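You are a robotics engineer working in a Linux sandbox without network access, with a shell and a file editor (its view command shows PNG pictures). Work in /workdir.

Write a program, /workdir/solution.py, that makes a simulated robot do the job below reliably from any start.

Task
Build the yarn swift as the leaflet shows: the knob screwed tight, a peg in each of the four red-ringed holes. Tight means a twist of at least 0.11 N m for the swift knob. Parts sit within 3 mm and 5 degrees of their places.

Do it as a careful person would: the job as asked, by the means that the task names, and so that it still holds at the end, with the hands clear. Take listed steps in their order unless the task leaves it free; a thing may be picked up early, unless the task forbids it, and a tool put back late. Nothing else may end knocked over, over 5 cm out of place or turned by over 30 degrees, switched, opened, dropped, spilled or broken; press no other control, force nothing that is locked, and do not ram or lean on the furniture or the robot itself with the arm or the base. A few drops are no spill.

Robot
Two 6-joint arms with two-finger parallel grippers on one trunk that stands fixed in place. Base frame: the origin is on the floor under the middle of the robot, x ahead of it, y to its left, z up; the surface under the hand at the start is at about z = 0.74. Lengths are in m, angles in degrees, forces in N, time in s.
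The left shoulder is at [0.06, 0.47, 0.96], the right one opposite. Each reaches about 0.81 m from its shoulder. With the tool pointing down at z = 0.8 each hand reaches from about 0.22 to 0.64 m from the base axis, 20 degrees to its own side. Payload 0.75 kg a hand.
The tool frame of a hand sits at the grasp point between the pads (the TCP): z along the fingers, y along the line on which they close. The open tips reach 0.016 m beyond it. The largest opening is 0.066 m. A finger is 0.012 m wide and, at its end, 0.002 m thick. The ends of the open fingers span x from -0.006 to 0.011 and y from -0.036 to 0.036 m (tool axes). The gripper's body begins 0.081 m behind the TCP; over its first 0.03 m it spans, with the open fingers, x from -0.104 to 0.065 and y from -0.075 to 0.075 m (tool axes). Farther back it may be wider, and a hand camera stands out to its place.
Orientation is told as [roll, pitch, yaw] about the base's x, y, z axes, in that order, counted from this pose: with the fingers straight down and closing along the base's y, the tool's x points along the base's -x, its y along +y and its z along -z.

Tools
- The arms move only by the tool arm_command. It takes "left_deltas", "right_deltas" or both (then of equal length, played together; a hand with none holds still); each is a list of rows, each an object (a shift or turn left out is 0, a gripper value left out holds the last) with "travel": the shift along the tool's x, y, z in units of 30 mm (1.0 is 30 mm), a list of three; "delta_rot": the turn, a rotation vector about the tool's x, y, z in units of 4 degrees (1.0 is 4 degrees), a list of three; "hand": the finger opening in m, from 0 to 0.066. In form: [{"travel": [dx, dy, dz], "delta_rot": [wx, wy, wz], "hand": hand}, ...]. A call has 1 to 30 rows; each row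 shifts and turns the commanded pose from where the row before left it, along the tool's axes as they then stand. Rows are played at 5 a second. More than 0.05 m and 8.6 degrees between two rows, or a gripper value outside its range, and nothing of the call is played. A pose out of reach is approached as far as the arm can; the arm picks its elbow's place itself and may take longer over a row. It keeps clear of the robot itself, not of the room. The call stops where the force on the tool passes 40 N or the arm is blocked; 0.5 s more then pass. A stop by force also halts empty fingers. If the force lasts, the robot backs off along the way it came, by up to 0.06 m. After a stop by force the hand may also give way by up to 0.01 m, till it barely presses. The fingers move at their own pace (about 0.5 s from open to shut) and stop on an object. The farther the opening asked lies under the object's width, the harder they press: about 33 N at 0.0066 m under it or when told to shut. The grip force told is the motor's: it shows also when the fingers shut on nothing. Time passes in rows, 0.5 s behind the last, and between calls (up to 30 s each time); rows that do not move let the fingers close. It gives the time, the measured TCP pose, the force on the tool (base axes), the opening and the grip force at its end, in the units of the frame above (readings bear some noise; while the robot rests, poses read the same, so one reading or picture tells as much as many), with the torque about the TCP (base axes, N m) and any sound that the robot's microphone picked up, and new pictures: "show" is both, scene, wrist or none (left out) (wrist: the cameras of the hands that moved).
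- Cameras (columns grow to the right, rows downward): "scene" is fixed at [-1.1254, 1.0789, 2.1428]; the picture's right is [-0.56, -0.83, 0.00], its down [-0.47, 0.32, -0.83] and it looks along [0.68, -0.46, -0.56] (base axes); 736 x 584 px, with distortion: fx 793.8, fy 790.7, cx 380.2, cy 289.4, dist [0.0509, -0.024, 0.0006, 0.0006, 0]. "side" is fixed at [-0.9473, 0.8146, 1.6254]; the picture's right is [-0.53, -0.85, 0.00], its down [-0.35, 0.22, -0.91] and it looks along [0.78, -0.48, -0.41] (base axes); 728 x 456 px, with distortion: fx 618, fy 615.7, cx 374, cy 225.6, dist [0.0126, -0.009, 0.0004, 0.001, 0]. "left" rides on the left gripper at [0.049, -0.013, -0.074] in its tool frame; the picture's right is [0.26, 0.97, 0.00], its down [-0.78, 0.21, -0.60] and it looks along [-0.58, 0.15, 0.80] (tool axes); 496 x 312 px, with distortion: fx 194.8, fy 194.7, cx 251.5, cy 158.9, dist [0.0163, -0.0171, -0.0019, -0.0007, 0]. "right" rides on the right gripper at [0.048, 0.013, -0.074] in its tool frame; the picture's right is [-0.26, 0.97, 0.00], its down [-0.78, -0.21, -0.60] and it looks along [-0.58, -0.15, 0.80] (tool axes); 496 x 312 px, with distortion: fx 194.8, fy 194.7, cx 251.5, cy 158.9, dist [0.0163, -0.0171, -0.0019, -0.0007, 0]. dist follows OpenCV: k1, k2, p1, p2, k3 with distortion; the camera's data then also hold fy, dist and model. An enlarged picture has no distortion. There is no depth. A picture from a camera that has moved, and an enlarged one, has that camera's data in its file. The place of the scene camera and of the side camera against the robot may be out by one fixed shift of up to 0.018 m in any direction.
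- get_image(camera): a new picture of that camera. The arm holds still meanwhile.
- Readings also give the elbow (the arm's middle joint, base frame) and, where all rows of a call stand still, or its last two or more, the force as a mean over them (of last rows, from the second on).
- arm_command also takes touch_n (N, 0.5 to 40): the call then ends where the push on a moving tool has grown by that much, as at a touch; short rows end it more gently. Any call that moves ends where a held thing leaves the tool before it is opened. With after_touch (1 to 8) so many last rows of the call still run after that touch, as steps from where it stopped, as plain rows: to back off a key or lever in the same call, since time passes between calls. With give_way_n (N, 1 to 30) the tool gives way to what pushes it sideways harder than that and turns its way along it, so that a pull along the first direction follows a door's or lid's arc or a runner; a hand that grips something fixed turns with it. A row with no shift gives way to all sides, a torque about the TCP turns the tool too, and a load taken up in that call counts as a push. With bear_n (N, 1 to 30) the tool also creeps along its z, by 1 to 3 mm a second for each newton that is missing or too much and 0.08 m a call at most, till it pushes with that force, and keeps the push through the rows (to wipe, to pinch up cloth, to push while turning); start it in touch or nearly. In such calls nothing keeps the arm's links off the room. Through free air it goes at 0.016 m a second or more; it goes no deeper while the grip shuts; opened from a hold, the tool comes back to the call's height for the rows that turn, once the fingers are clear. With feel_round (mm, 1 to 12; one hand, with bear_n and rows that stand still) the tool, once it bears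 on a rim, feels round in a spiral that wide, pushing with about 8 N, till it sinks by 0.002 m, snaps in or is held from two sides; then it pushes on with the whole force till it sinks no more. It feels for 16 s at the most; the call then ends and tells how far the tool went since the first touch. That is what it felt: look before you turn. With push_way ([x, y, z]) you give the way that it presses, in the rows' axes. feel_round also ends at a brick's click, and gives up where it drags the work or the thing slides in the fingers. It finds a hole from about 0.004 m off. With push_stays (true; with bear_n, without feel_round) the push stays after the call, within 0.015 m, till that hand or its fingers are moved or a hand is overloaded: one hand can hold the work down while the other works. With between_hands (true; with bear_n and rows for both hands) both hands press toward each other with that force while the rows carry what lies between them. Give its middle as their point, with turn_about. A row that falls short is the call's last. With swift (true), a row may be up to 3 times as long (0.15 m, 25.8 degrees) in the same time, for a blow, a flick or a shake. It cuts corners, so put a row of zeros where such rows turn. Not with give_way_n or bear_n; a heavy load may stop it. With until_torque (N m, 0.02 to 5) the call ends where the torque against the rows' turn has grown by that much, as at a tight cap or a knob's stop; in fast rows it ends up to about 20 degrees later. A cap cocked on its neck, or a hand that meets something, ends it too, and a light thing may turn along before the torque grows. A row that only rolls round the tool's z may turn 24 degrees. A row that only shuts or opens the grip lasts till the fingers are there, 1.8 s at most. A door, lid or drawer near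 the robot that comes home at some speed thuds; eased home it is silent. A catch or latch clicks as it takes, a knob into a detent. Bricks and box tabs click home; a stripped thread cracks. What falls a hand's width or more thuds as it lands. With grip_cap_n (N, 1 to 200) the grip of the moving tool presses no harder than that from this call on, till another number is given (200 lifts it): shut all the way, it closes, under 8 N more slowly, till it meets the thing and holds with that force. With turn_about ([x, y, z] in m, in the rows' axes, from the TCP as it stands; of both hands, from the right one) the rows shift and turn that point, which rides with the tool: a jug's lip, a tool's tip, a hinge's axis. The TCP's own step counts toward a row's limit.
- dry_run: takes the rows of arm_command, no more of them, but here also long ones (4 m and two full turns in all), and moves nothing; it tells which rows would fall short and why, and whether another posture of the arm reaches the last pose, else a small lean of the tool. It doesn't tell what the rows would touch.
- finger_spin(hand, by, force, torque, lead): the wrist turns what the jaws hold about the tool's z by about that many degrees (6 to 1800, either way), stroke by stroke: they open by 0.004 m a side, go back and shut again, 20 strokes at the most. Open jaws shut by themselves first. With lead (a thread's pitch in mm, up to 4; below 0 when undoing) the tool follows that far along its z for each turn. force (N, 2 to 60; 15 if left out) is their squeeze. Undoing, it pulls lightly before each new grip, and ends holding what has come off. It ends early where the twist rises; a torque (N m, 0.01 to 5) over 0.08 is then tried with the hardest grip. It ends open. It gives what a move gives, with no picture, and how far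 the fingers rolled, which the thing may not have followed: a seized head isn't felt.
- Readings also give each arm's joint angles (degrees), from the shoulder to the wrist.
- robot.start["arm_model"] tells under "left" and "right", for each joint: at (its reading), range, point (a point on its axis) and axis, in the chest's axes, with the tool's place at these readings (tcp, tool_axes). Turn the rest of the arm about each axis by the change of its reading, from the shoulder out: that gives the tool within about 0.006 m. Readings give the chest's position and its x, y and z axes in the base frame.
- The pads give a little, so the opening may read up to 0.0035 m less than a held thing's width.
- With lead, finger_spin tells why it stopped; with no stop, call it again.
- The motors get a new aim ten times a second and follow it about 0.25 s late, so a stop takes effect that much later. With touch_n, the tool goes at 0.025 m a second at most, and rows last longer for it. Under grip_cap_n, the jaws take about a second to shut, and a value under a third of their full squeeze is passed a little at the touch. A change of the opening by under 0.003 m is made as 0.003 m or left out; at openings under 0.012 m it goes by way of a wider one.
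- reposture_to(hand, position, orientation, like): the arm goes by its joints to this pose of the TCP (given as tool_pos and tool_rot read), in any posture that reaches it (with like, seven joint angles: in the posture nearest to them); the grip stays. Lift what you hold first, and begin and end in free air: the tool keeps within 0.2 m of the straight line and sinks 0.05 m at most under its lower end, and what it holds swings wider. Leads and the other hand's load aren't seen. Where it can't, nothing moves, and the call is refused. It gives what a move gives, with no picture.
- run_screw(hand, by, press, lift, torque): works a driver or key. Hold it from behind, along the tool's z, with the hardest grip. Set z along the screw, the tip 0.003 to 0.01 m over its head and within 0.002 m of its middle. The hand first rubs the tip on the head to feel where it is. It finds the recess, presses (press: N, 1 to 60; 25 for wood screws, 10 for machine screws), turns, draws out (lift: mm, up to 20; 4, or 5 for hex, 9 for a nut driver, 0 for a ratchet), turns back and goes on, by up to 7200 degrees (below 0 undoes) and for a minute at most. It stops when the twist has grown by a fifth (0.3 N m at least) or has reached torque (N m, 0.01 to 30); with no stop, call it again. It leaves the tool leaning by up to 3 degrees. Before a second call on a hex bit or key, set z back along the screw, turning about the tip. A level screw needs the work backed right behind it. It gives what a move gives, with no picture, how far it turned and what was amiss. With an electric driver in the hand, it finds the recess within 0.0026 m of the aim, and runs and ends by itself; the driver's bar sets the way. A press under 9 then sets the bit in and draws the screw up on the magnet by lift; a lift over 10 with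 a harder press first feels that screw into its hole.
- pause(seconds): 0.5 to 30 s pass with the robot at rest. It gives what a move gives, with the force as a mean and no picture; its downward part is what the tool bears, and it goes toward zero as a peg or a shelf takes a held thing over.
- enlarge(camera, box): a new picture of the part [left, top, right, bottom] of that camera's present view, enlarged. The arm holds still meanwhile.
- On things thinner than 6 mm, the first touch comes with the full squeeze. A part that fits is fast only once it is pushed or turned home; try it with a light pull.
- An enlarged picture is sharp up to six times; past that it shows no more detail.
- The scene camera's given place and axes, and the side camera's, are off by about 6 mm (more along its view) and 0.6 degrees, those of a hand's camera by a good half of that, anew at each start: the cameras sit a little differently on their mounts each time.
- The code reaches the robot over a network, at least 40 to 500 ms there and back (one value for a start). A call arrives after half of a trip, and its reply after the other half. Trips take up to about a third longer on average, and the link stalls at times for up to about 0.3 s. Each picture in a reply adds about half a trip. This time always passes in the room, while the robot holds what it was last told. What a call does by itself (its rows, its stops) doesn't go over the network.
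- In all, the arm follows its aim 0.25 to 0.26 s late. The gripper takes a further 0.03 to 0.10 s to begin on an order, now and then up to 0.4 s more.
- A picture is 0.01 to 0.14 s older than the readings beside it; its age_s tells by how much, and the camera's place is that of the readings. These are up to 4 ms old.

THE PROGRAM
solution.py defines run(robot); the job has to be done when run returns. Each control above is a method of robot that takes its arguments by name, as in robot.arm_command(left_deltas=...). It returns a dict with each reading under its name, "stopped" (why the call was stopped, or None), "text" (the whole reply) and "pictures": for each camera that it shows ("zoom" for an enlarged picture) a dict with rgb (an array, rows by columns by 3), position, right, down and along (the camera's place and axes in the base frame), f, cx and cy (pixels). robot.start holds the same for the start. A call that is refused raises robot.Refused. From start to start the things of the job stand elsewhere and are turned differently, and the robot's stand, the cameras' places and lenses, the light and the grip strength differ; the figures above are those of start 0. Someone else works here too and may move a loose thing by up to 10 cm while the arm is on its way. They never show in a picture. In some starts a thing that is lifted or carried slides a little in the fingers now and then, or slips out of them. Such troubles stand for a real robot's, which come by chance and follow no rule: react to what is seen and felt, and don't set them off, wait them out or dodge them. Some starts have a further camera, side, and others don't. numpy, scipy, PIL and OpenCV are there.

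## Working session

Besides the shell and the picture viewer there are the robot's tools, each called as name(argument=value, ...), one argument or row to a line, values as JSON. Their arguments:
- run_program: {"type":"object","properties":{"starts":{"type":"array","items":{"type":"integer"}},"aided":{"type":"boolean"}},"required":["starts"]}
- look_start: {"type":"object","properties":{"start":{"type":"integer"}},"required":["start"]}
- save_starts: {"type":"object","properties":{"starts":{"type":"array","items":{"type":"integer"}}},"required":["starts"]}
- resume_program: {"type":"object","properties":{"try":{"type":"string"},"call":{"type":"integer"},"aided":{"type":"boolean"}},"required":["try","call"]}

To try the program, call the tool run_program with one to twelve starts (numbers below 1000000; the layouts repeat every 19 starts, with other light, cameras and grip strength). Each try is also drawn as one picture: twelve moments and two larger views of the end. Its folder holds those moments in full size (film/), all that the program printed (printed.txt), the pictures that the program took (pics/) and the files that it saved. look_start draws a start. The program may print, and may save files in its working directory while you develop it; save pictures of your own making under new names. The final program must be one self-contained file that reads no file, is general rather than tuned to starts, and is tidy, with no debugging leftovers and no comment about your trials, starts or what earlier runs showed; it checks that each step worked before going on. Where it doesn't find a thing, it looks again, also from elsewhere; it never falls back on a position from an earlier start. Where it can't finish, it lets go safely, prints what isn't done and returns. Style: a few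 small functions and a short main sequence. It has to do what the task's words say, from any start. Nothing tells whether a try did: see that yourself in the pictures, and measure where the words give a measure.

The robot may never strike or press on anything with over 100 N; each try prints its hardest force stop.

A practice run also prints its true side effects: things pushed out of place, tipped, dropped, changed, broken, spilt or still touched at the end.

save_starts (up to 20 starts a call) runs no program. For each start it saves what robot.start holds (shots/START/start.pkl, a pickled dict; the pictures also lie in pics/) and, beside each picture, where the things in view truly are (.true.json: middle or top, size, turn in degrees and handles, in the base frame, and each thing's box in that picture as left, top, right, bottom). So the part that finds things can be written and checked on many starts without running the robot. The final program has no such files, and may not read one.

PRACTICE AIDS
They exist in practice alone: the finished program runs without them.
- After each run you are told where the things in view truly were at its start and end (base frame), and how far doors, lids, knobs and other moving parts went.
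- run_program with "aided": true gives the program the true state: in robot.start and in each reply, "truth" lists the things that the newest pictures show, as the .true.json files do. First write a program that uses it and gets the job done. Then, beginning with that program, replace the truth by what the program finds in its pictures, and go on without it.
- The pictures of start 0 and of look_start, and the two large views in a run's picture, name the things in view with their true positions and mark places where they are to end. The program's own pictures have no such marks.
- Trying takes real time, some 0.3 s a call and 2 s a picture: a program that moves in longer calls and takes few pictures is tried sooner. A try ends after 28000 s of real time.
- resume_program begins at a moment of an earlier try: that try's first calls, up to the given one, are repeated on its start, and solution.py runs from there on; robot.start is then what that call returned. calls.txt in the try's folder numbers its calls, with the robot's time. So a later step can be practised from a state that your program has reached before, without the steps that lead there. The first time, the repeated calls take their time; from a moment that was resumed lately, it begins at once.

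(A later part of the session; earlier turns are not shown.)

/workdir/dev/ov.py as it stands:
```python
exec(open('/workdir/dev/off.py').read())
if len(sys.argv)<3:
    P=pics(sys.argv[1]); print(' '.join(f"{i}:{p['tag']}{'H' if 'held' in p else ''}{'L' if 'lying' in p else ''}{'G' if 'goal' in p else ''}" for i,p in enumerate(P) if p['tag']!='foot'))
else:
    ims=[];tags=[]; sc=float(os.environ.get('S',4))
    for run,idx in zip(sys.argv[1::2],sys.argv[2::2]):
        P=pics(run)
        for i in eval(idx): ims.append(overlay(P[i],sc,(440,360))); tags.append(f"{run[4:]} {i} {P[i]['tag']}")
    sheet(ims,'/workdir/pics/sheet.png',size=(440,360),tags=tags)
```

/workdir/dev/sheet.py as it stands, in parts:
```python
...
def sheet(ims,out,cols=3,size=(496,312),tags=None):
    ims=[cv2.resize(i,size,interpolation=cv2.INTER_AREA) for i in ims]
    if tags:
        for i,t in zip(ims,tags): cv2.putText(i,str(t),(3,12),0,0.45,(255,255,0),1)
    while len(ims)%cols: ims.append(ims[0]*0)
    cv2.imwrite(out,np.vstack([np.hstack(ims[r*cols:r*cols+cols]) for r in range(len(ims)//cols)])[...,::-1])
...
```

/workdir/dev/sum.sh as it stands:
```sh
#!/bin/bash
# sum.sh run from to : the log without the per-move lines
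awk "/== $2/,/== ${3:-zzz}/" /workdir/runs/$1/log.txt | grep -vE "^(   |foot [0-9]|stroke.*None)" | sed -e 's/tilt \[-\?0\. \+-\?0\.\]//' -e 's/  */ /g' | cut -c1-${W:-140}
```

run_program(
  starts=[76,77,78,79,80,81,82,83,84,85,86,87],
)

```text
start 76: the program ran to its end; ended at 1511 s after 891 calls; force stops 0; side effects: none; picture: runs/034_start76/film.png
truly, at the start (base frame, m): swift foot middle [0.417, 0.089, 0.775], turned -92.0 degrees; bearing collar middle [0.508, -0.151, 0.75], turned -64.0 degrees; pale swift arm middle [0.531, 0.39, 0.754], turned 10.0 degrees; dark swift arm middle [0.52, 0.455, 0.754], turned 10.0 degrees; yarn peg middle [0.381, -0.359, 0.803], turned -86.0 degrees; yarn peg middle [0.441, -0.355, 0.803], turned -86.0 degrees; yarn peg middle [0.501, -0.351, 0.803], turned -86.0 degrees; yarn peg middle [0.561, -0.347, 0.803], turned -86.0 degrees; swift knob middle [0.408, -0.162, 0.751], turned 153.0 degrees; peg tray middle [0.469, -0.318, 0.752], turned -86.0 degrees
truly, at the end (base frame, m): swift foot middle [0.43, -0.032, 0.775], turned 158.0 degrees; bearing collar middle [0.43, -0.032, 0.772], turned 13.0 degrees; pale swift arm middle [0.43, -0.032, 0.79], turned -22.0 degrees; dark swift arm middle [0.43, -0.032, 0.79], turned -112.0 degrees; yarn peg middle [0.569, -0.087, 0.837], turned 12.0 degrees; yarn peg middle [0.486, 0.107, 0.837], turned 102.0 degrees; yarn peg middle [0.29, 0.024, 0.837], turned -166.0 degrees; yarn peg middle [0.374, -0.171, 0.837], turned -109.0 degrees; swift knob middle [0.43, -0.032, 0.811], turned 79.0 degrees; long tray middle [0.525, 0.423, 0.745], turned -80.0 degrees; peg tray middle [0.47, -0.319, 0.752], turned -86.0 degrees

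start 77: the program ran to its end; ended at 1266 s after 767 calls; force stops 0; side effects: none; picture: runs/034_start77/film.png
truly, at the start (base frame, m): swift foot middle [0.507, 0.117, 0.775], turned -79.0 degrees; bearing collar middle [0.531, -0.304, 0.756], turned -66.0 degrees; pale swift arm middle [0.551, 0.409, 0.754], turned 6.0 degrees; dark swift arm middle [0.545, 0.475, 0.754], turned 6.0 degrees; yarn peg middle [0.392, -0.366, 0.803], turned -86.0 degrees; yarn peg middle [0.452, -0.361, 0.803], turned -86.0 degrees; yarn peg middle [0.511, -0.357, 0.803], turned -86.0 degrees; yarn peg middle [0.571, -0.353, 0.803], turned -86.0 degrees; swift knob middle [0.529, -0.174, 0.751], turned 52.0 degrees; peg tray middle [0.479, -0.324, 0.752], turned -86.0 degrees
truly, at the end (base frame, m): swift foot middle [0.418, -0.032, 0.775], turned -92.0 degrees; bearing collar middle [0.419, -0.032, 0.772], turned 145.0 degrees; pale swift arm middle [0.419, -0.031, 0.79], turned -4.0 degrees; dark swift arm middle [0.419, -0.031, 0.79], turned -93.0 degrees; yarn peg middle [0.411, -0.181, 0.837], turned -58.0 degrees; yarn peg middle [0.568, -0.041, 0.837], turned 29.0 degrees; yarn peg middle [0.418, 0.118, 0.843], turned 121.0 degrees; yarn peg middle [0.269, -0.021, 0.837], turned -175.0 degrees; swift knob middle [0.418, -0.032, 0.811], turned 13.0 degrees; pink napkin middle [0.405, 0.781, 0.76], its own corners [[0.402, 0.769, 0.74], [0.391, 0.727, 0.741], [0.465, 0.724, 0.741], [0.428, 0.856, 0.741]], 20% lying open; long tray middle [0.548, 0.442, 0.745], turned -84.0 degrees; peg tray middle [0.483, -0.324, 0.752], turned -86.0 degrees; yellow napkin middle [0.595, 0.738, 0.754], its own corners [[0.655, 0.829, 0.752], [0.606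, 0.774, 0.741], [0.524, 0.628, 0.742], [0.568, 0.803, 0.741]], 29% lying open

start 78: the program ran to its end; ended at 1652 s after 844 calls; force stops 0; side effects: none; picture: runs/034_start78/film.png
truly, at the start (base frame, m): swift foot middle [0.507, 0.006, 0.775], turned -70.0 degrees; bearing collar middle [0.513, -0.29, 0.75], turned 127.0 degrees; pale swift arm middle [0.589, 0.271, 0.754], turned -5.0 degrees; dark swift arm middle [0.594, 0.336, 0.754], turned -5.0 degrees; yarn peg middle [0.437, -0.478, 0.803], turned -82.0 degrees; yarn peg middle [0.497, -0.47, 0.803], turned -82.0 degrees; yarn peg middle [0.556, -0.461, 0.803], turned -82.0 degrees; yarn peg middle [0.615, -0.452, 0.803], turned -82.0 degrees; swift knob middle [0.446, -0.288, 0.751], turned -78.0 degrees; peg tray middle [0.521, -0.431, 0.752], turned -82.0 degrees
truly, at the end (base frame, m): swift foot middle [0.423, -0.03, 0.775], turned -33.0 degrees; bearing collar middle [0.424, -0.03, 0.772], turned -31.0 degrees; pale swift arm middle [0.423, -0.03, 0.79], turned -123.0 degrees; dark swift arm middle [0.423, -0.029, 0.79], turned 147.0 degrees; yarn peg middle [0.549, -0.111, 0.837], turned -3.0 degrees; yarn peg middle [0.506, 0.096, 0.837], turned 93.0 degrees; yarn peg middle [0.298, 0.053, 0.837], turned -179.0 degrees; yarn peg middle [0.341, -0.155, 0.837], turned -134.0 degrees; swift knob middle [0.423, -0.03, 0.811], turned -25.0 degrees; pink napkin middle [0.455, 0.681, 0.76], its own corners [[0.452, 0.669, 0.74], [0.441, 0.628, 0.741], [0.515, 0.624, 0.741], [0.478, 0.756, 0.741]], 20% lying open; peg tray middle [0.523, -0.431, 0.752], turned -81.0 degrees; yellow napkin middle [0.644, 0.638, 0.754], its own corners [[0.705, 0.729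, 0.752], [0.656, 0.674, 0.741], [0.574, 0.529, 0.742], [0.618, 0.703, 0.741]], 29% lying open

start 79: the program ran to its end; ended at 1507 s after 872 calls; force stops 0; side effects: none; picture: runs/034_start79/film.png
truly, at the start (base frame, m): swift foot middle [0.477, 0.052, 0.775], turned 68.0 degrees; bearing collar middle [0.489, -0.165, 0.75], turned 176.0 degrees; pale swift arm middle [0.533, 0.367, 0.754], turned 1.0 degrees; dark swift arm middle [0.532, 0.433, 0.754], turned 1.0 degrees; yarn peg middle [0.366, -0.358, 0.803], turned -85.0 degrees; yarn peg middle [0.426, -0.353, 0.803], turned -85.0 degrees; yarn peg middle [0.486, -0.348, 0.803], turned -85.0 degrees; yarn peg middle [0.545, -0.343, 0.803], turned -85.0 degrees; swift knob middle [0.463, -0.288, 0.757], turned -100.0 degrees; peg tray middle [0.453, -0.316, 0.752], turned -85.0 degrees
truly, at the end (base frame, m): swift foot middle [0.418, -0.032, 0.775], turned 39.0 degrees; bearing collar middle [0.419, -0.031, 0.772], turned -45.0 degrees; pale swift arm middle [0.418, -0.031, 0.79], turned 38.0 degrees; dark swift arm middle [0.418, -0.031, 0.79], turned -50.0 degrees; yarn peg middle [0.515, -0.146, 0.837], turned -16.0 degrees; yarn peg middle [0.536, 0.062, 0.837], turned 72.0 degrees; yarn peg middle [0.322, 0.084, 0.837], turned 140.0 degrees; yarn peg middle [0.301, -0.124, 0.837], turned -133.0 degrees; swift knob middle [0.418, -0.032, 0.811], turned 0.0 degrees; pink napkin middle [0.405, 0.781, 0.76], its own corners [[0.402, 0.769, 0.74], [0.391, 0.727, 0.741], [0.465, 0.724, 0.741], [0.428, 0.856, 0.741]], 20% lying open; peg tray middle [0.458, -0.315, 0.752], turned -85.0 degrees; long tray middle [0.533, 0.4, 0.745], turned -89.0 degrees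; yellow napkin middle [0.595, 0.738, 0.754], its own corners [[0.655, 0.829, 0.752], [0.606, 0.774, 0.741], [0.524, 0.628, 0.742], [0.568, 0.803, 0.741]], 29% lying open
Trouble: the fingers have missed.

start 80: the program ran to its end; ended at 1460 s after 906 calls; force stops 0; side effects: none; picture: runs/034_start80/film.png
truly, at the start (base frame, m): swift foot middle [0.53, 0.079, 0.775], turned 148.0 degrees; bearing collar middle [0.58, -0.159, 0.75], turned 157.0 degrees; pale swift arm middle [0.595, 0.382, 0.754], turned -1.0 degrees; dark swift arm middle [0.596, 0.448, 0.754], turned -1.0 degrees; yarn peg middle [0.425, -0.327, 0.803], turned -91.0 degrees; yarn peg middle [0.485, -0.329, 0.803], turned -91.0 degrees; yarn peg middle [0.545, -0.33, 0.803], turned -91.0 degrees; yarn peg middle [0.605, -0.331, 0.803], turned -91.0 degrees; swift knob middle [0.559, -0.239, 0.757], turned 164.0 degrees; peg tray middle [0.516, -0.294, 0.752], turned -91.0 degrees
truly, at the end (base frame, m): swift foot middle [0.418, -0.027, 0.775], turned 37.0 degrees; bearing collar middle [0.418, -0.027, 0.772], turned -123.0 degrees; pale swift arm middle [0.418, -0.027, 0.79], turned -55.0 degrees; dark swift arm middle [0.418, -0.027, 0.79], turned -146.0 degrees; yarn peg middle [0.504, -0.15, 0.837], turned -22.0 degrees; yarn peg middle [0.643, 0.306, 0.748], turned -125.0 degrees; yarn peg middle [0.333, 0.097, 0.837], turned 159.0 degrees; yarn peg middle [0.293, -0.112, 0.833], turned -145.0 degrees; swift knob middle [0.418, -0.027, 0.811], turned 20.0 degrees; pink napkin middle [0.455, 0.781, 0.76], its own corners [[0.452, 0.769, 0.74], [0.441, 0.728, 0.741], [0.515, 0.724, 0.741], [0.478, 0.856, 0.741]], 20% lying open; long tray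 middle [0.595, 0.415, 0.745], turned -91.0 degrees; peg tray middle [0.516, -0.294, 0.752], turned -91.0 degrees
Trouble: the peg does not stand in its hole.

start 81: the program ran to its end; ended at 574 s after 281 calls; force stops 0; side effects: none; picture: runs/034_start81/film.png
truly, at the start (base frame, m): swift foot middle [0.555, 0.07, 0.775], turned 28.0 degrees; bearing collar middle [0.571, -0.178, 0.75], turned 149.0 degrees; pale swift arm middle [0.598, 0.345, 0.754], turned 0.0 degrees; dark swift arm middle [0.598, 0.411, 0.754], turned 0.0 degrees; yarn peg middle [0.421, -0.393, 0.803], turned -82.0 degrees; yarn peg middle [0.48, -0.385, 0.803], turned -82.0 degrees; yarn peg middle [0.54, -0.377, 0.803], turned -82.0 degrees; yarn peg middle [0.599, -0.369, 0.803], turned -82.0 degrees; swift knob middle [0.479, -0.176, 0.751], turned 71.0 degrees; peg tray middle [0.505, -0.346, 0.752], turned -82.0 degrees
truly, at the end (base frame, m): swift foot middle [0.415, -0.03, 0.775], turned 56.0 degrees; bearing collar middle [0.571, -0.178, 0.75], turned 149.0 degrees; pale swift arm middle [0.598, 0.345, 0.754], turned 0.0 degrees; dark swift arm middle [0.598, 0.411, 0.754], turned 0.0 degrees; yarn peg middle [0.421, -0.393, 0.803], turned -82.0 degrees; yarn peg middle [0.48, -0.385, 0.803], turned -82.0 degrees; yarn peg middle [0.54, -0.377, 0.803], turned -82.0 degrees; yarn peg middle [0.599, -0.369, 0.803], turned -82.0 degrees; swift knob middle [0.479, -0.176, 0.751], turned 71.0 degrees; peg tray middle [0.505, -0.346, 0.752], turned -82.0 degrees; long tray middle [0.598, 0.378, 0.745], turned -90.0 degrees
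Trouble: the collar is not in sight.
Trouble: the collar is not in sight.
Trouble: the collar is not in sight.
Trouble: the collar is not in sight.
Trouble: the collar is not in sight.
Trouble: the collar is not in sight.
Not done: collar, pale arm, dark arm, joint, knob, peg 1, peg 2, peg 3, peg 4

start 82: the program ran to its end; ended at 1747 s after 1003 calls; force stops 0; side effects: none; picture: runs/034_start82/film.png
truly, at the start (base frame, m): swift foot middle [0.515, 0.048, 0.775], turned -54.0 degrees; bearing collar middle [0.515, -0.204, 0.75], turned 86.0 degrees; pale swift arm middle [0.582, 0.36, 0.754], turned -6.0 degrees; dark swift arm middle [0.588, 0.426, 0.754], turned -6.0 degrees; yarn peg middle [0.441, -0.391, 0.803], turned -84.0 degrees; yarn peg middle [0.5, -0.385, 0.803], turned -84.0 degrees; yarn peg middle [0.56, -0.378, 0.803], turned -84.0 degrees; yarn peg middle [0.619, -0.371, 0.803], turned -84.0 degrees; swift knob middle [0.483, -0.289, 0.757], turned 35.0 degrees; peg tray middle [0.526, -0.346, 0.752], turned -84.0 degrees
truly, at the end (base frame, m): swift foot middle [0.421, -0.031, 0.775], turned -115.0 degrees; bearing collar middle [0.421, -0.03, 0.772], turned 171.0 degrees; pale swift arm middle [0.42, -0.03, 0.79], turned -26.0 degrees; dark swift arm middle [0.42, -0.031, 0.79], turned -116.0 degrees; yarn peg middle [0.556, -0.095, 0.837], turned -1.0 degrees; yarn peg middle [0.487, 0.104, 0.837], turned 97.0 degrees; yarn peg middle [0.285, 0.034, 0.837], turned -169.0 degrees; yarn peg middle [0.354, -0.165, 0.837], turned -112.0 degrees; swift knob middle [0.421, -0.031, 0.811], turned 17.0 degrees; peg tray middle [0.524, -0.349, 0.752], turned -83.0 degrees; long tray middle [0.585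, 0.393, 0.745], turned -96.0 degrees
Trouble: the knob is not where it was.
Trouble: the peg does not go into its hole.

start 83: the program ran to its end; ended at 1533 s after 805 calls; force stops 0; side effects: none; picture: runs/034_start83/film.png
truly, at the start (base frame, m): swift foot middle [0.349, 0.111, 0.775], turned -53.0 degrees; bearing collar middle [0.394, -0.277, 0.756], turned -44.0 degrees; pale swift arm middle [0.429, 0.39, 0.754], turned 3.0 degrees; dark swift arm middle [0.425, 0.456, 0.754], turned 3.0 degrees; yarn peg middle [0.289, -0.381, 0.803], turned -84.0 degrees; yarn peg middle [0.349, -0.374, 0.803], turned -84.0 degrees; yarn peg middle [0.409, -0.368, 0.803], turned -84.0 degrees; yarn peg middle [0.468, -0.361, 0.803], turned -84.0 degrees; swift knob middle [0.321, -0.16, 0.751], turned 101.0 degrees; peg tray middle [0.375, -0.336, 0.752], turned -84.0 degrees
truly, at the end (base frame, m): swift foot middle [0.416, -0.026, 0.775], turned -85.0 degrees; bearing collar middle [0.417, -0.026, 0.772], turned 65.0 degrees; pale swift arm middle [0.417, -0.026, 0.79], turned 8.0 degrees; dark swift arm middle [0.416, -0.026, 0.79], turned -82.0 degrees; yarn peg middle [0.437, -0.175, 0.837], turned -48.0 degrees; yarn peg middle [0.565, -0.004, 0.837], turned 42.0 degrees; yarn peg middle [0.396, 0.123, 0.837], turned 134.0 degrees; yarn peg middle [0.268, -0.047, 0.837], turned -174.0 degrees; swift knob middle [0.416, -0.026, 0.811], turned 61.0 degrees; long tray middle [0.427, 0.423, 0.745], turned -87.0 degrees; pink napkin middle [0.305, 0.781, 0.76], its own corners [[0.302, 0.769, 0.74], [0.291, 0.728, 0.741], [0.365, 0.724, 0.741], [0.328, 0.856, 0.741]], 20% lying open; peg tray middle [0.379, -0.336, 0.752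], turned -83.0 degrees; yellow napkin middle [0.495, 0.738, 0.754], its own corners [[0.555, 0.829, 0.752], [0.506, 0.774, 0.741], [0.424, 0.628, 0.742], [0.468, 0.803, 0.741]], 29% lying open

start 84: the program ran to its end; ended at 1307 s after 826 calls; force stops 0; side effects: none; picture: runs/034_start84/film.png
truly, at the start (base frame, m): swift foot middle [0.383, 0.044, 0.775], turned -79.0 degrees; bearing collar middle [0.432, -0.414, 0.756], turned -145.0 degrees; pale swift arm middle [0.495, 0.274, 0.754], turned 0.0 degrees; dark swift arm middle [0.495, 0.34, 0.754], turned 0.0 degrees; yarn peg middle [0.339, -0.483, 0.803], turned -84.0 degrees; yarn peg middle [0.399, -0.477, 0.803], turned -84.0 degrees; yarn peg middle [0.458, -0.472, 0.803], turned -84.0 degrees; yarn peg middle [0.518, -0.466, 0.803], turned -84.0 degrees; swift knob middle [0.475, -0.304, 0.751], turned -76.0 degrees; peg tray middle [0.425, -0.44, 0.752], turned -84.0 degrees
truly, at the end (base frame, m): swift foot middle [0.416, -0.033, 0.775], turned -51.0 degrees; bearing collar middle [0.417, -0.032, 0.772], turned 96.0 degrees; pale swift arm middle [0.416, -0.032, 0.79], turned 39.0 degrees; dark swift arm middle [0.416, -0.032, 0.79], turned -51.0 degrees; yarn peg middle [0.51, -0.149, 0.837], turned -17.0 degrees; yarn peg middle [0.533, 0.062, 0.837], turned 73.0 degrees; yarn peg middle [0.322, 0.085, 0.837], turned 162.0 degrees; yarn peg middle [0.3, -0.127, 0.837], turned -137.0 degrees; swift knob middle [0.416, -0.033, 0.811], turned -63.0 degrees; pink napkin middle [0.355, 0.681, 0.76], its own corners [[0.352, 0.669, 0.74], [0.341, 0.628, 0.741], [0.415, 0.624, 0.741], [0.378, 0.756, 0.741]], 20% lying open; peg tray middle [0.429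, -0.441, 0.752], turned -84.0 degrees; yellow napkin middle [0.544, 0.638, 0.754], its own corners [[0.605, 0.729, 0.752], [0.556, 0.674, 0.741], [0.474, 0.529, 0.742], [0.518, 0.703, 0.741]], 29% lying open; long tray middle [0.495, 0.307, 0.745], turned -90.0 degrees

start 85: the program ran to its end; ended at 1594 s after 891 calls; force stops 0; side effects: none; picture: runs/034_start85/film.png
truly, at the start (base frame, m): swift foot middle [0.532, -0.033, 0.775], turned -83.0 degrees; bearing collar middle [0.476, -0.287, 0.75], turned 37.0 degrees; pale swift arm middle [0.582, 0.282, 0.754], turned 10.0 degrees; dark swift arm middle [0.57, 0.347, 0.754], turned 10.0 degrees; yarn peg middle [0.414, -0.436, 0.803], turned -88.0 degrees; yarn peg middle [0.474, -0.434, 0.803], turned -88.0 degrees; yarn peg middle [0.534, -0.432, 0.803], turned -88.0 degrees; yarn peg middle [0.594, -0.43, 0.803], turned -88.0 degrees; swift knob middle [0.572, -0.262, 0.751], turned 175.0 degrees; peg tray middle [0.503, -0.398, 0.752], turned -88.0 degrees; long tray middle [0.576, 0.315, 0.745], turned -80.0 degrees
truly, at the end (base frame, m): swift foot middle [0.424, -0.028, 0.775], turned -76.0 degrees; bearing collar middle [0.425, -0.028, 0.772], turned -100.0 degrees; pale swift arm middle [0.424, -0.027, 0.79], turned 104.0 degrees; dark swift arm middle [0.424, -0.028, 0.79], turned 14.0 degrees; yarn peg middle [0.461, -0.173, 0.837], turned -41.0 degrees; yarn peg middle [0.57, 0.009, 0.837], turned 51.0 degrees; yarn peg middle [0.388, 0.118, 0.837], turned 140.0 degrees; yarn peg middle [0.278, -0.064, 0.837], turned -160.0 degrees; swift knob middle [0.424, -0.028, 0.811], turned -106.0 degrees; pink napkin middle [0.455, 0.681, 0.76], its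 own corners [[0.452, 0.669, 0.74], [0.441, 0.627, 0.741], [0.515, 0.624, 0.741], [0.478, 0.756, 0.741]], 20% lying open; peg tray middle [0.506, -0.398, 0.752], turned -88.0 degrees; yellow napkin middle [0.645, 0.638, 0.754], its own corners [[0.705, 0.728, 0.752], [0.656, 0.674, 0.741], [0.574, 0.528, 0.742], [0.618, 0.703, 0.741]], 29% lying open
Trouble: the foot has gone out of sight.

start 86: the program ran to its end; ended at 1660 s after 886 calls; force stops 0; side effects: none; picture: runs/034_start86/film.png
truly, at the start (base frame, m): swift foot middle [0.383, 0.113, 0.775], turned 100.0 degrees; bearing collar middle [0.331, -0.275, 0.756], turned 14.0 degrees; pale swift arm middle [0.434, 0.374, 0.754], turned -8.0 degrees; dark swift arm middle [0.443, 0.439, 0.754], turned -8.0 degrees; yarn peg middle [0.275, -0.366, 0.803], turned -96.0 degrees; yarn peg middle [0.334, -0.371, 0.803], turned -96.0 degrees; yarn peg middle [0.394, -0.377, 0.803], turned -96.0 degrees; yarn peg middle [0.454, -0.383, 0.803], turned -96.0 degrees; swift knob middle [0.341, -0.184, 0.751], turned 42.0 degrees; peg tray middle [0.367, -0.339, 0.752], turned -96.0 degrees
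truly, at the end (base frame, m): swift foot middle [0.419, -0.031, 0.775], turned -5.0 degrees; bearing collar middle [0.419, -0.031, 0.772], turned 107.0 degrees; pale swift arm middle [0.419, -0.031, 0.79], turned 84.0 degrees; dark swift arm middle [0.419, -0.031, 0.79], turned -7.0 degrees; yarn peg middle [0.567, -0.049, 0.837], turned 23.0 degrees; yarn peg middle [0.434, 0.118, 0.837], turned 117.0 degrees; yarn peg middle [0.27, -0.013, 0.837], turned -154.0 degrees; yarn peg middle [0.403, -0.18, 0.837], turned -91.0 degrees; swift knob middle [0.419, -0.031, 0.811], turned -11.0 degrees; peg tray middle [0.367, -0.339, 0.752], turned -96.0 degrees; long tray middle [0.438, 0.406, 0.745], turned -98.0 degrees; yellow napkin middle [0.494, 0.738, 0.754], its own corners [[0.555, 0.829, 0.752], [0.506, 0.774, 0.741], [0.424, 0.629, 0.742], [0.468, 0.803, 0.741]], 29% lying open

start 87: the program ran to its end; ended at 1883 s after 937 calls; force stops 0; side effects: none; picture: runs/034_start87/film.png
truly, at the start (base frame, m): swift foot middle [0.439, 0.066, 0.775], turned 76.0 degrees; bearing collar middle [0.335, -0.347, 0.756], turned -47.0 degrees; pale swift arm middle [0.48, 0.311, 0.754], turned 1.0 degrees; dark swift arm middle [0.478, 0.377, 0.754], turned 1.0 degrees; yarn peg middle [0.316, -0.403, 0.803], turned -99.0 degrees; yarn peg middle [0.375, -0.413, 0.803], turned -99.0 degrees; yarn peg middle [0.434, -0.423, 0.803], turned -99.0 degrees; yarn peg middle [0.494, -0.433, 0.803], turned -99.0 degrees; swift knob middle [0.324, -0.211, 0.751], turned 174.0 degrees; peg tray middle [0.411, -0.383, 0.752], turned -99.0 degrees; leaflet middle [0.779, -0.048, 0.873], turned -90.0 degrees
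truly, at the end (base frame, m): swift foot middle [0.424, -0.036, 0.775], turned -92.0 degrees; bearing collar middle [0.425, -0.036, 0.772], turned 87.0 degrees; pale swift arm middle [0.424, -0.036, 0.79], turned -92.0 degrees; dark swift arm middle [0.424, -0.035, 0.79], turned 177.0 degrees; yarn peg middle [0.418, -0.185, 0.837], turned -59.0 degrees; yarn peg middle [0.574, -0.044, 0.837], turned 42.0 degrees; yarn peg middle [0.431, 0.114, 0.837], turned 122.0 degrees; yarn peg middle [0.275, -0.027, 0.837], turned 177.0 degrees; swift knob middle [0.424, -0.036, 0.811], turned 35.0 degrees; peg tray middle [0.411, -0.383, 0.752], turned -100.0 degrees; yellow napkin middle [0.545, 0.688, 0.754], its own corners [[0.605, 0.779, 0.752], [0.556, 0.724, 0.741], [0.474, 0.578, 0.742], [0.518, 0.753, 0.741]], 29% lying open; long tray middle [0.479, 0.344, 0.745], turned -89.0 degrees
```

```bash
cd /workdir; W=120 dev/sum.sh 034_start81 collar | head -16; W=120 dev/sum.sh 034_start77 "peg 1" | grep -vE "^(tray|foot at|lying|grip)"; W=120 dev/sum.sh 034_start80 "peg 1" | grep -vE "^(tray|foot at|lying|grip)"
```

```text
== collar 86.0 2.0 81
CAL right [412.3 -28.5 740. ] yaw 55.3 [-0.72 -0.29 0.34 2.03 1.04 2.05] [-0.2 -0.4 2. ] 20.2 8
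tray 0.75 [ 503.2 -346.6 740.2] yaw 7.2 
find collar 0.32 [ 588. -284. 744.] yaw -0.0 
find collar 0.33 [ 588. -279. 744.] yaw -0.0 
find collar 0.22 [ 567. -191. 744.] yaw -0.0 
find collar 0.34 [ 585. -277. 744.] yaw -0.0 
find collar 0.13 [ 570. -178. 744.] yaw -0.0 
find collar 0.1 [437. -9. 744.] yaw -0.0 
TROUBLE the collar is not in sight 162.5
CAL right [412. -28.4 740. ] yaw 55.5 [-0.75 -0.31 0.29 2.11 1.13 1.86] [-0.1 -0.8 2.4] 18.3 8
tray 0.75 [ 502.7 -345.9 740.2] yaw 7.4 
find collar 0.31 [ 585. -284. 744.] yaw -0.0 
find collar 0.34 [ 585. -279. 744.] yaw -0.0 
find collar 0.28 [ 505. -301. 744.] yaw -0.0 
find collar 0.26 [ 585. -283. 744.] yaw -0.0 
== peg 1 483.0 719.1 886
by -14.7
by 0.6
racked 0.46 [-1.31 1.59]
held peg 0.72 [ 0.75 0.48 -1.36] [-0.18 0. 0. ] [15.1 0.5 59.2]
held peg 0.72 [-0.55 -0.07 0.06] [-0. 0. -0.] [15.7 0.4 59. ]
ring 0.71 [268.5 -23. 797.8] yaw -2.1 
held peg 0.69 [-0.06 0.02 0.1 ] [ 0. 0. -0.] [15.7 0.4 58.9]
ring 0.36 [265.9 -20.2 793. ] yaw -1.8 tilt [0.1 0. ]
SEAT peg 0 off [-2. -0.06] F 2.7 [268.7 -23.2 797.8] yaw -2.1 
ring 0.59 [268.7 -20.2 797.8] yaw -2.1 
== peg 2 483.0 847.4 1034
by -88.9
by -4.2
racked 0.44 [-1.63 0.67]
held peg 0.65 [ 0.19 0.58 -1.17] [-0.02 0. 0. ] [14.5 0.6 59. ]
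held peg 0.7 [-0.21 -0.03 -0.05] [-0.01 0. 0. ] [14.7 0.5 59. ]
ring 0.85 [268.8 -35.1 797.7] yaw 2.7 
held peg 0.54 [ 0.06 -0.01 -0.01] [-0.01 0. 0. ] [14.6 0.5 59. ]
ring 0.37 [266.2 -35.6 791.7] yaw 2.8 tilt [ 0. -0.]
SEAT peg 0 off [-2. 0.1] F 2.6 [268.7 -34.8 797.6] yaw 2.7 
ring 0.56 [268.7 -35.8 797.6] yaw 2.7 
== peg 3 483.0 981.0 1202
by -94.4
by 0.8
racked 0.45 [-2.37 1.09]
held peg 0.68 [ 0.62 0.52 -1.49] [-0.2 0. 0.01] [14.6 0.5 59.2]
held peg 0.74 [-0.5 0.03 0.06] [-0. 0. 0.] [15.1 0.5 59. ]
ring 0.68 [268. -22.9 797.6] yaw -2.1 
held peg 0.66 [-0.19 -0.03 0.07] [ 0. 0. -0.] [15.2 0.5 58.9]
ring 0.35 [264.9 -21.8 794.1] yaw -1.9 tilt [ 0.3 -0. ]
SEAT peg 0 off [-3. -0.1] F 2.9 [268.5 -23.4 797.6] yaw -2.1 
ring 0.53 [267.5 -22.4 797.6] yaw -2.1 
== peg 4 483.0 1125.0 1388
by -89.8
by -1.1
racked 0.55 [-1.99 1.74]
held peg 0.59 [ 0.1 0.4 -0.27] [-0.01 0. -0. ] [15.7 0.4 57.5]
held peg 0.57 [-0.21 0.04 -0.42] [-0.26 -0. 0. ] [16. 0.4 57.9]
ring 0.96 [268.8 -23.6 797.6] yaw -0.2 
held peg 0.58 [ 0.42 -0.01 -1.13] [0.01 0. 0. ] [15.9 0.4 59.1]
ring 0.27 [266.4 -19.9 792.6] yaw 0.0 tilt [ 0.3 -0.6]
SEAT peg 0 off [-2. 0.] F 3.2 [269.5 -24.2 797.5] yaw -0.2 
ring 0.57 [269.5 -20.2 797.5] yaw -0.2 
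END 1571
== peg 1 471.3 731.4 973
by -10.9
by 0.9
racked 0.46 [-1.8 1.56]
held peg 0.78 [ 0.41 0.48 -0.85] [-0.28 0. 0.01] [19.7 0.5 58.1]
held peg 0.65 [ 0.15 -0.13 -0.04] [-0.06 0. 0.01] [19.5 0.4 58.1]
ring 0.86 [ 290.5 -114.4 797.5] yaw 36.1 
held peg 0.68 [ 0.57 0.05 -0.14] [0.18 0. 0.01] [19. 0.4 58.4]
ring 0.3 [ 290. -116.9 793.3] yaw 36.2 tilt [-0.2 -0.4]
SEAT peg 0 off [-2.2 0.37] F 2.2 [ 290.8 -114.2 797.5] yaw 36.1 
ring 0.61 [ 291.8 -116.2 797.5] yaw 36.1 
== peg 2 471.3 911.3 1176
by -89.7
by 1.0
racked 0.46 [-1.27 1.78]
held peg 0.76 [-0.3 0.41 -0.62] [-0.17 -0. 0. ] [17.3 0.4 57. ]
held peg 0.69 [-0.28 0.04 0.08] [-0. 0. 0.] [17.6 0.4 56.8]
ring 0.77 [ 289.8 -115.7 797.4] yaw 36.1 
held peg 0.42 [-0.07 -0.11 0.11] [-0.01 0. -0. ] [17.6 0.3 56.7]
ring 0.62 [ 285.3 -115. 794.7] yaw 36.2 tilt [-0.2 -0.6]
SEAT peg 0 off [-7.79 -0.49] F 8.3 [ 290.4 -115.3 797.5] yaw 36.1 
held peg 0.6 [ 1.04 -0.28 0.23] [-0.4 0. 0. ] [16.6 0.1 56.7]
ring 0.56 [ 287.4 -111.3 797.5] yaw 36.1 
held peg 0.7 [-2.46 0.47 1.33] [0.44 0. 0.01] [18.6 0.6 54.8]
ring 0.42 [ 280.8 -117. 802.5] yaw 36.4 tilt [-0.1 -0.6]
SEAT peg -0.0015 off [-3.81 1.57] F 6.4 [ 288.5 -112.5 797.5] yaw 36.1 
ring 0.74 [ 289.5 -112.5 797.5] yaw 36.1 
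TROUBLE the peg does not stand in its hole 1125.1
by 2.1
ring 0.74 [ 289.4 -113.2 797.5] yaw 34.9 
== peg 3 471.3 1144.3 1496
by -87.9
by -0.0
racked 0.48 [-0.82 1.35]
held peg 0.79 [-0.37 0.42 -0.58] [-0.22 0. 0. ] [16.8 0.4 58.4]
held peg 0.66 [ 0.16 -0.15 -0.03] [-0.07 -0. 0. ] [16.7 0.3 58.4]
ring 0.86 [ 291.6 -116.6 797.4] yaw 37.1 
held peg 0.59 [-0.69 0.29 0.36] [0.18 0. 0.01] [17.3 0.6 57.9]
ring 0.35 [ 289.7 -116.9 792.7] yaw 37.1 tilt [-0.2 -0.5]
SEAT peg 0 off [-2.2 0.41] F 3.2 [ 292.2 -116.5 797.4] yaw 37.1 
ring 0.59 [ 292.2 -115.5 797.4] yaw 37.1 
== peg 4 471.3 1288.8 1689
by -89.9
by 0.6
racked 0.55 [0.83 1.11]
held peg 0.73 [-0.78 0.48 -0.33] [-0.17 0. 0. ] [14.9 0.5 58. ]
held peg 0.73 [-0.55 -0.01 0.18] [-0.08 0. 0. ] [15.4 0.5 57.7]
ring 0.81 [ 291.5 -114.9 797.3] yaw 36.4 
held peg 0.47 [ 0.56 -0.05 0.13] [-0.01 0. 0. ] [14.8 0.4 57.7]
ring 0.59 [ 285.5 -116.4 795.3] yaw 36.6 tilt [0.2 0.1]
SEAT peg 0 off [-7.2 0.37] F 7.2 [ 291.4 -115.3 797.3] yaw 36.4 
held peg 0.56 [ 0.57 0.02 -0.15] [0. 0. 0.] [14.3 0.4 58. ]
ring 0.67 [ 288.4 -113.3 797.3] yaw 36.4 
held peg 0.69 [-1.69 -0.03 0.19] [-0.03 0. 0. ] [15.9 0.4 57.4]
ring 0.35 [ 286. -112.1 793.8] yaw 36.4 tilt [-0.1 -0.1]
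SEAT peg -0.0015 off [-2.2 0.38] F 3.3 [ 290.2 -113.4 797.2] yaw 36.4 
ring 0.63 [ 286.2 -112.4 797.2] yaw 36.4 
END 1931
```

```bash
cd /workdir; f() { awk "/== $2/,/== $3/" runs/$1/log.txt | awk '/^ring/{n++} n>=1' | sed -E 's/ yaw [-0-9.]+//; s/ \[[-0-9. ]+\] F/ F/; s/  +/ /g' | cut -c1-118; }; f 034_start77 "peg 3" "peg 4" | tail -16; echo; f 034_start77 "peg 2" "peg 3" | tail -13; python3 dev/ov.py 034_start77 | tr ' ' '\n' | tail -48 | tr '\n' ' '; echo; python3 dev/ov.py 034_start80 | tr ' ' '\n' | tail -72 | tr '\n' ' '
```

```text
 r 1 1111.4 at [267.8 -24.2 853.1] tilt [-14.6 0.7] lag [-2. -2.2 -3.2] F [0.3, -1.3, 2.3] open 0.0145 
 r 1 1112.6 at [267.6 -24.3 850.4] tilt [-14.6 0.9] lag [-2.2 -2.3 -3.9] F [-2.0, -2.6, 1.2] open 0.0145 
 r 1 1113.8 at [268. -23.3 849. ] tilt [-14.6 0.6] lag [-1.9 -1.3 -3.3] F [-1.8, -2.5, 1.9] open 0.0145 
 r 1 1115.0 at [268.3 -22.4 847.6] tilt [-14.6 0.4] lag [-1.5 -0.4 -2.6] F [0.3, 1.6, 1.6] open 0.0145 
 r 1 1116.1 at [268.5 -22. 846.1] tilt [-14.6 0.3] lag [-1.3 -0. -2.1] F [0.0, 0.6, 2.6] open 0.0145 
 r 1 1117.3 at [268.3 -23.1 843.8] tilt [-14.5 0.4] lag [-1.5 -1.1 -2.4] F [-1.1, -0.3, 2.1] open 0.0145 
 r 1 1118.5 at [268. -23. 842.4] tilt [-14.5 0.4] lag [-1.8 -1. -1.8] F [-0.6, 0.3, 2.2] open 0.0145 
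 r 1 1119.6 at [268.1 -22.9 840.9] tilt [-14.4 0.4] lag [-1.7 -0.8 -1.3] F [0.4, 0.5, 2.9] open 0.0145 
held peg 0.66 [-0.19 -0.03 0.07] [ 0. 0. -0.] [15.2 0.5 58.9]
ring 0.35 [264.9 -21.8 794.1] tilt [ 0.3 -0. ]
SEAT peg 0 off F 2.9 [268.5 -23.4 797.6] tilt [0. 0.]
 r 0 1121.0 at [268.4 -23.8 838.6] tilt [-14.6 0.6] lag [-1.4 -1.8 -3.6] F [0.5, 2.0, 2.0] open 0.0295 
 r 1 1122.2 at [268.6 -23.1 841.2] tilt [-14.5 0.6] lag [ -2.4 -6.6 -18.7] F [1.3, 2.7, -2.8] open 0.0295 
 r 9 1125.0 at [270.4 -22.7 890.7] tilt [-14.8 0.6] lag [ -0.6 -6.1 -19.2] F [1.0, 1.0, -4.0] open 0.0295 
ring 0.53 [267.5 -22.4 797.6] tilt [0. 0.]
== peg 4 483.0 1125.0 1388

 r 1 971.0 at [267.6 -36. 846.7] tilt [-14.5 -1. ] lag [-1.6 -2. -2.5] F [0.6, 0.3, 1.7] open 0.0147 
 r 1 972.2 at [267.5 -35.9 844.5] tilt [-14.5 -1. ] lag [-1.7 -1.9 -2.7] F [0.5, 0.6, 3.0] open 0.0147 
 r 1 973.4 at [267.5 -36.2 842.3] tilt [-14.5 -0.9] lag [-1.6 -2.2 -2.9] F [-0.8, 0.8, 2.2] open 0.0147 
 r 1 974.5 at [267.2 -36.4 840.9] tilt [-14.6 -0.9] lag [-2. -2.4 -2.3] F [-0.1, 1.0, 2.2] open 0.0147 
 r 1 975.7 at [267.7 -36.5 838.2] tilt [-14.6 -0.8] lag [-1.5 -2.5 -3. ] F [0.1, -0.4, 2.6] open 0.0147 
held peg 0.54 [ 0.06 -0.01 -0.01] [-0.01 0. 0. ] [14.6 0.5 59. ]
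ring 0.37 [266.2 -35.6 791.7] tilt [ 0. -0.]
SEAT peg 0 off F 2.6 [268.7 -34.8 797.6] tilt [0. 0.]
 r 0 977.0 at [268.6 -35.9 837.8] tilt [-14.9 -1. ] lag [-0.6 -1.9 -3.5] F [0.0, 0.8, 1.7] open 0.0297 
 r 1 978.2 at [268.7 -35.4 839.4] tilt [-14.9 -1.1] lag [ -2.6 -6.8 -18.6] F [1.3, 1.6, -3.8] open 0.0297 
 r 9 981.0 at [269.2 -33.8 888.6] tilt [-14.9 -1.2] lag [ -2.1 -5.1 -19.4] F [0.9, 0.1, -3.8] open 0.0297 
ring 0.56 [268.7 -35.8 797.6] tilt [0. 0.]
== peg 3 483.0 981.0 1202
58:peg 2L 59:peg 2L 60:peg 2L 61:peg 2L 62:peg 2H 63:peg 2HLG 64:peg 2HL 65:peg 2L 66:peg 3L 67:peg 3L 68:peg 3L 69:peg 3L 70:peg 3H 71:peg 3HLG 72:peg 3HL 73:peg 3L 74:peg 4L 75:peg 4L 76:peg 4L 77:peg 4L 78:peg 4H 79:peg 4HLG 80:peg 4HL 81:peg 4L 
54:peg 1L 55:peg 1L 56:peg 1H 57:peg 1HLG 58:peg 1HL 59:peg 1L 60:peg 2L 61:peg 2L 62:peg 2L 63:peg 2L 64:peg 2H 65:peg 2HLG 66:peg 2HL 67:peg 2HLG 68:peg 2HL 69:peg 2L 70:peg 2L 71:peg 2L 72:peg 3L 73:peg 3L 74:peg 3L 75:peg 3L 76:peg 3H 77:peg 3HLG 78:peg 3HL 79:peg 3L 80:peg 4L 81:peg 4L 82:peg 4L 83:peg 4L 84:peg 4H 85:peg 4HLG 86:peg 4HL 87:peg 4HLG 88:peg 4HL 89:peg 4L 
```

```bash
cd /workdir; S=4 python3 dev/ov.py 034_start77 "[64,65,72,73]" 034_start80 "[68,69,71,89]"; python3 - <<'E'
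import cv2
im=cv2.imread('/workdir/pics/sheet.png'); print(im.shape); cv2.imwrite('/workdir/pics/sheet.png',cv2.resize(im,None,fx=0.85,fy=0.85,interpolation=cv2.INTER_AREA))
E
```

```text
(1080, 1320, 3)
```

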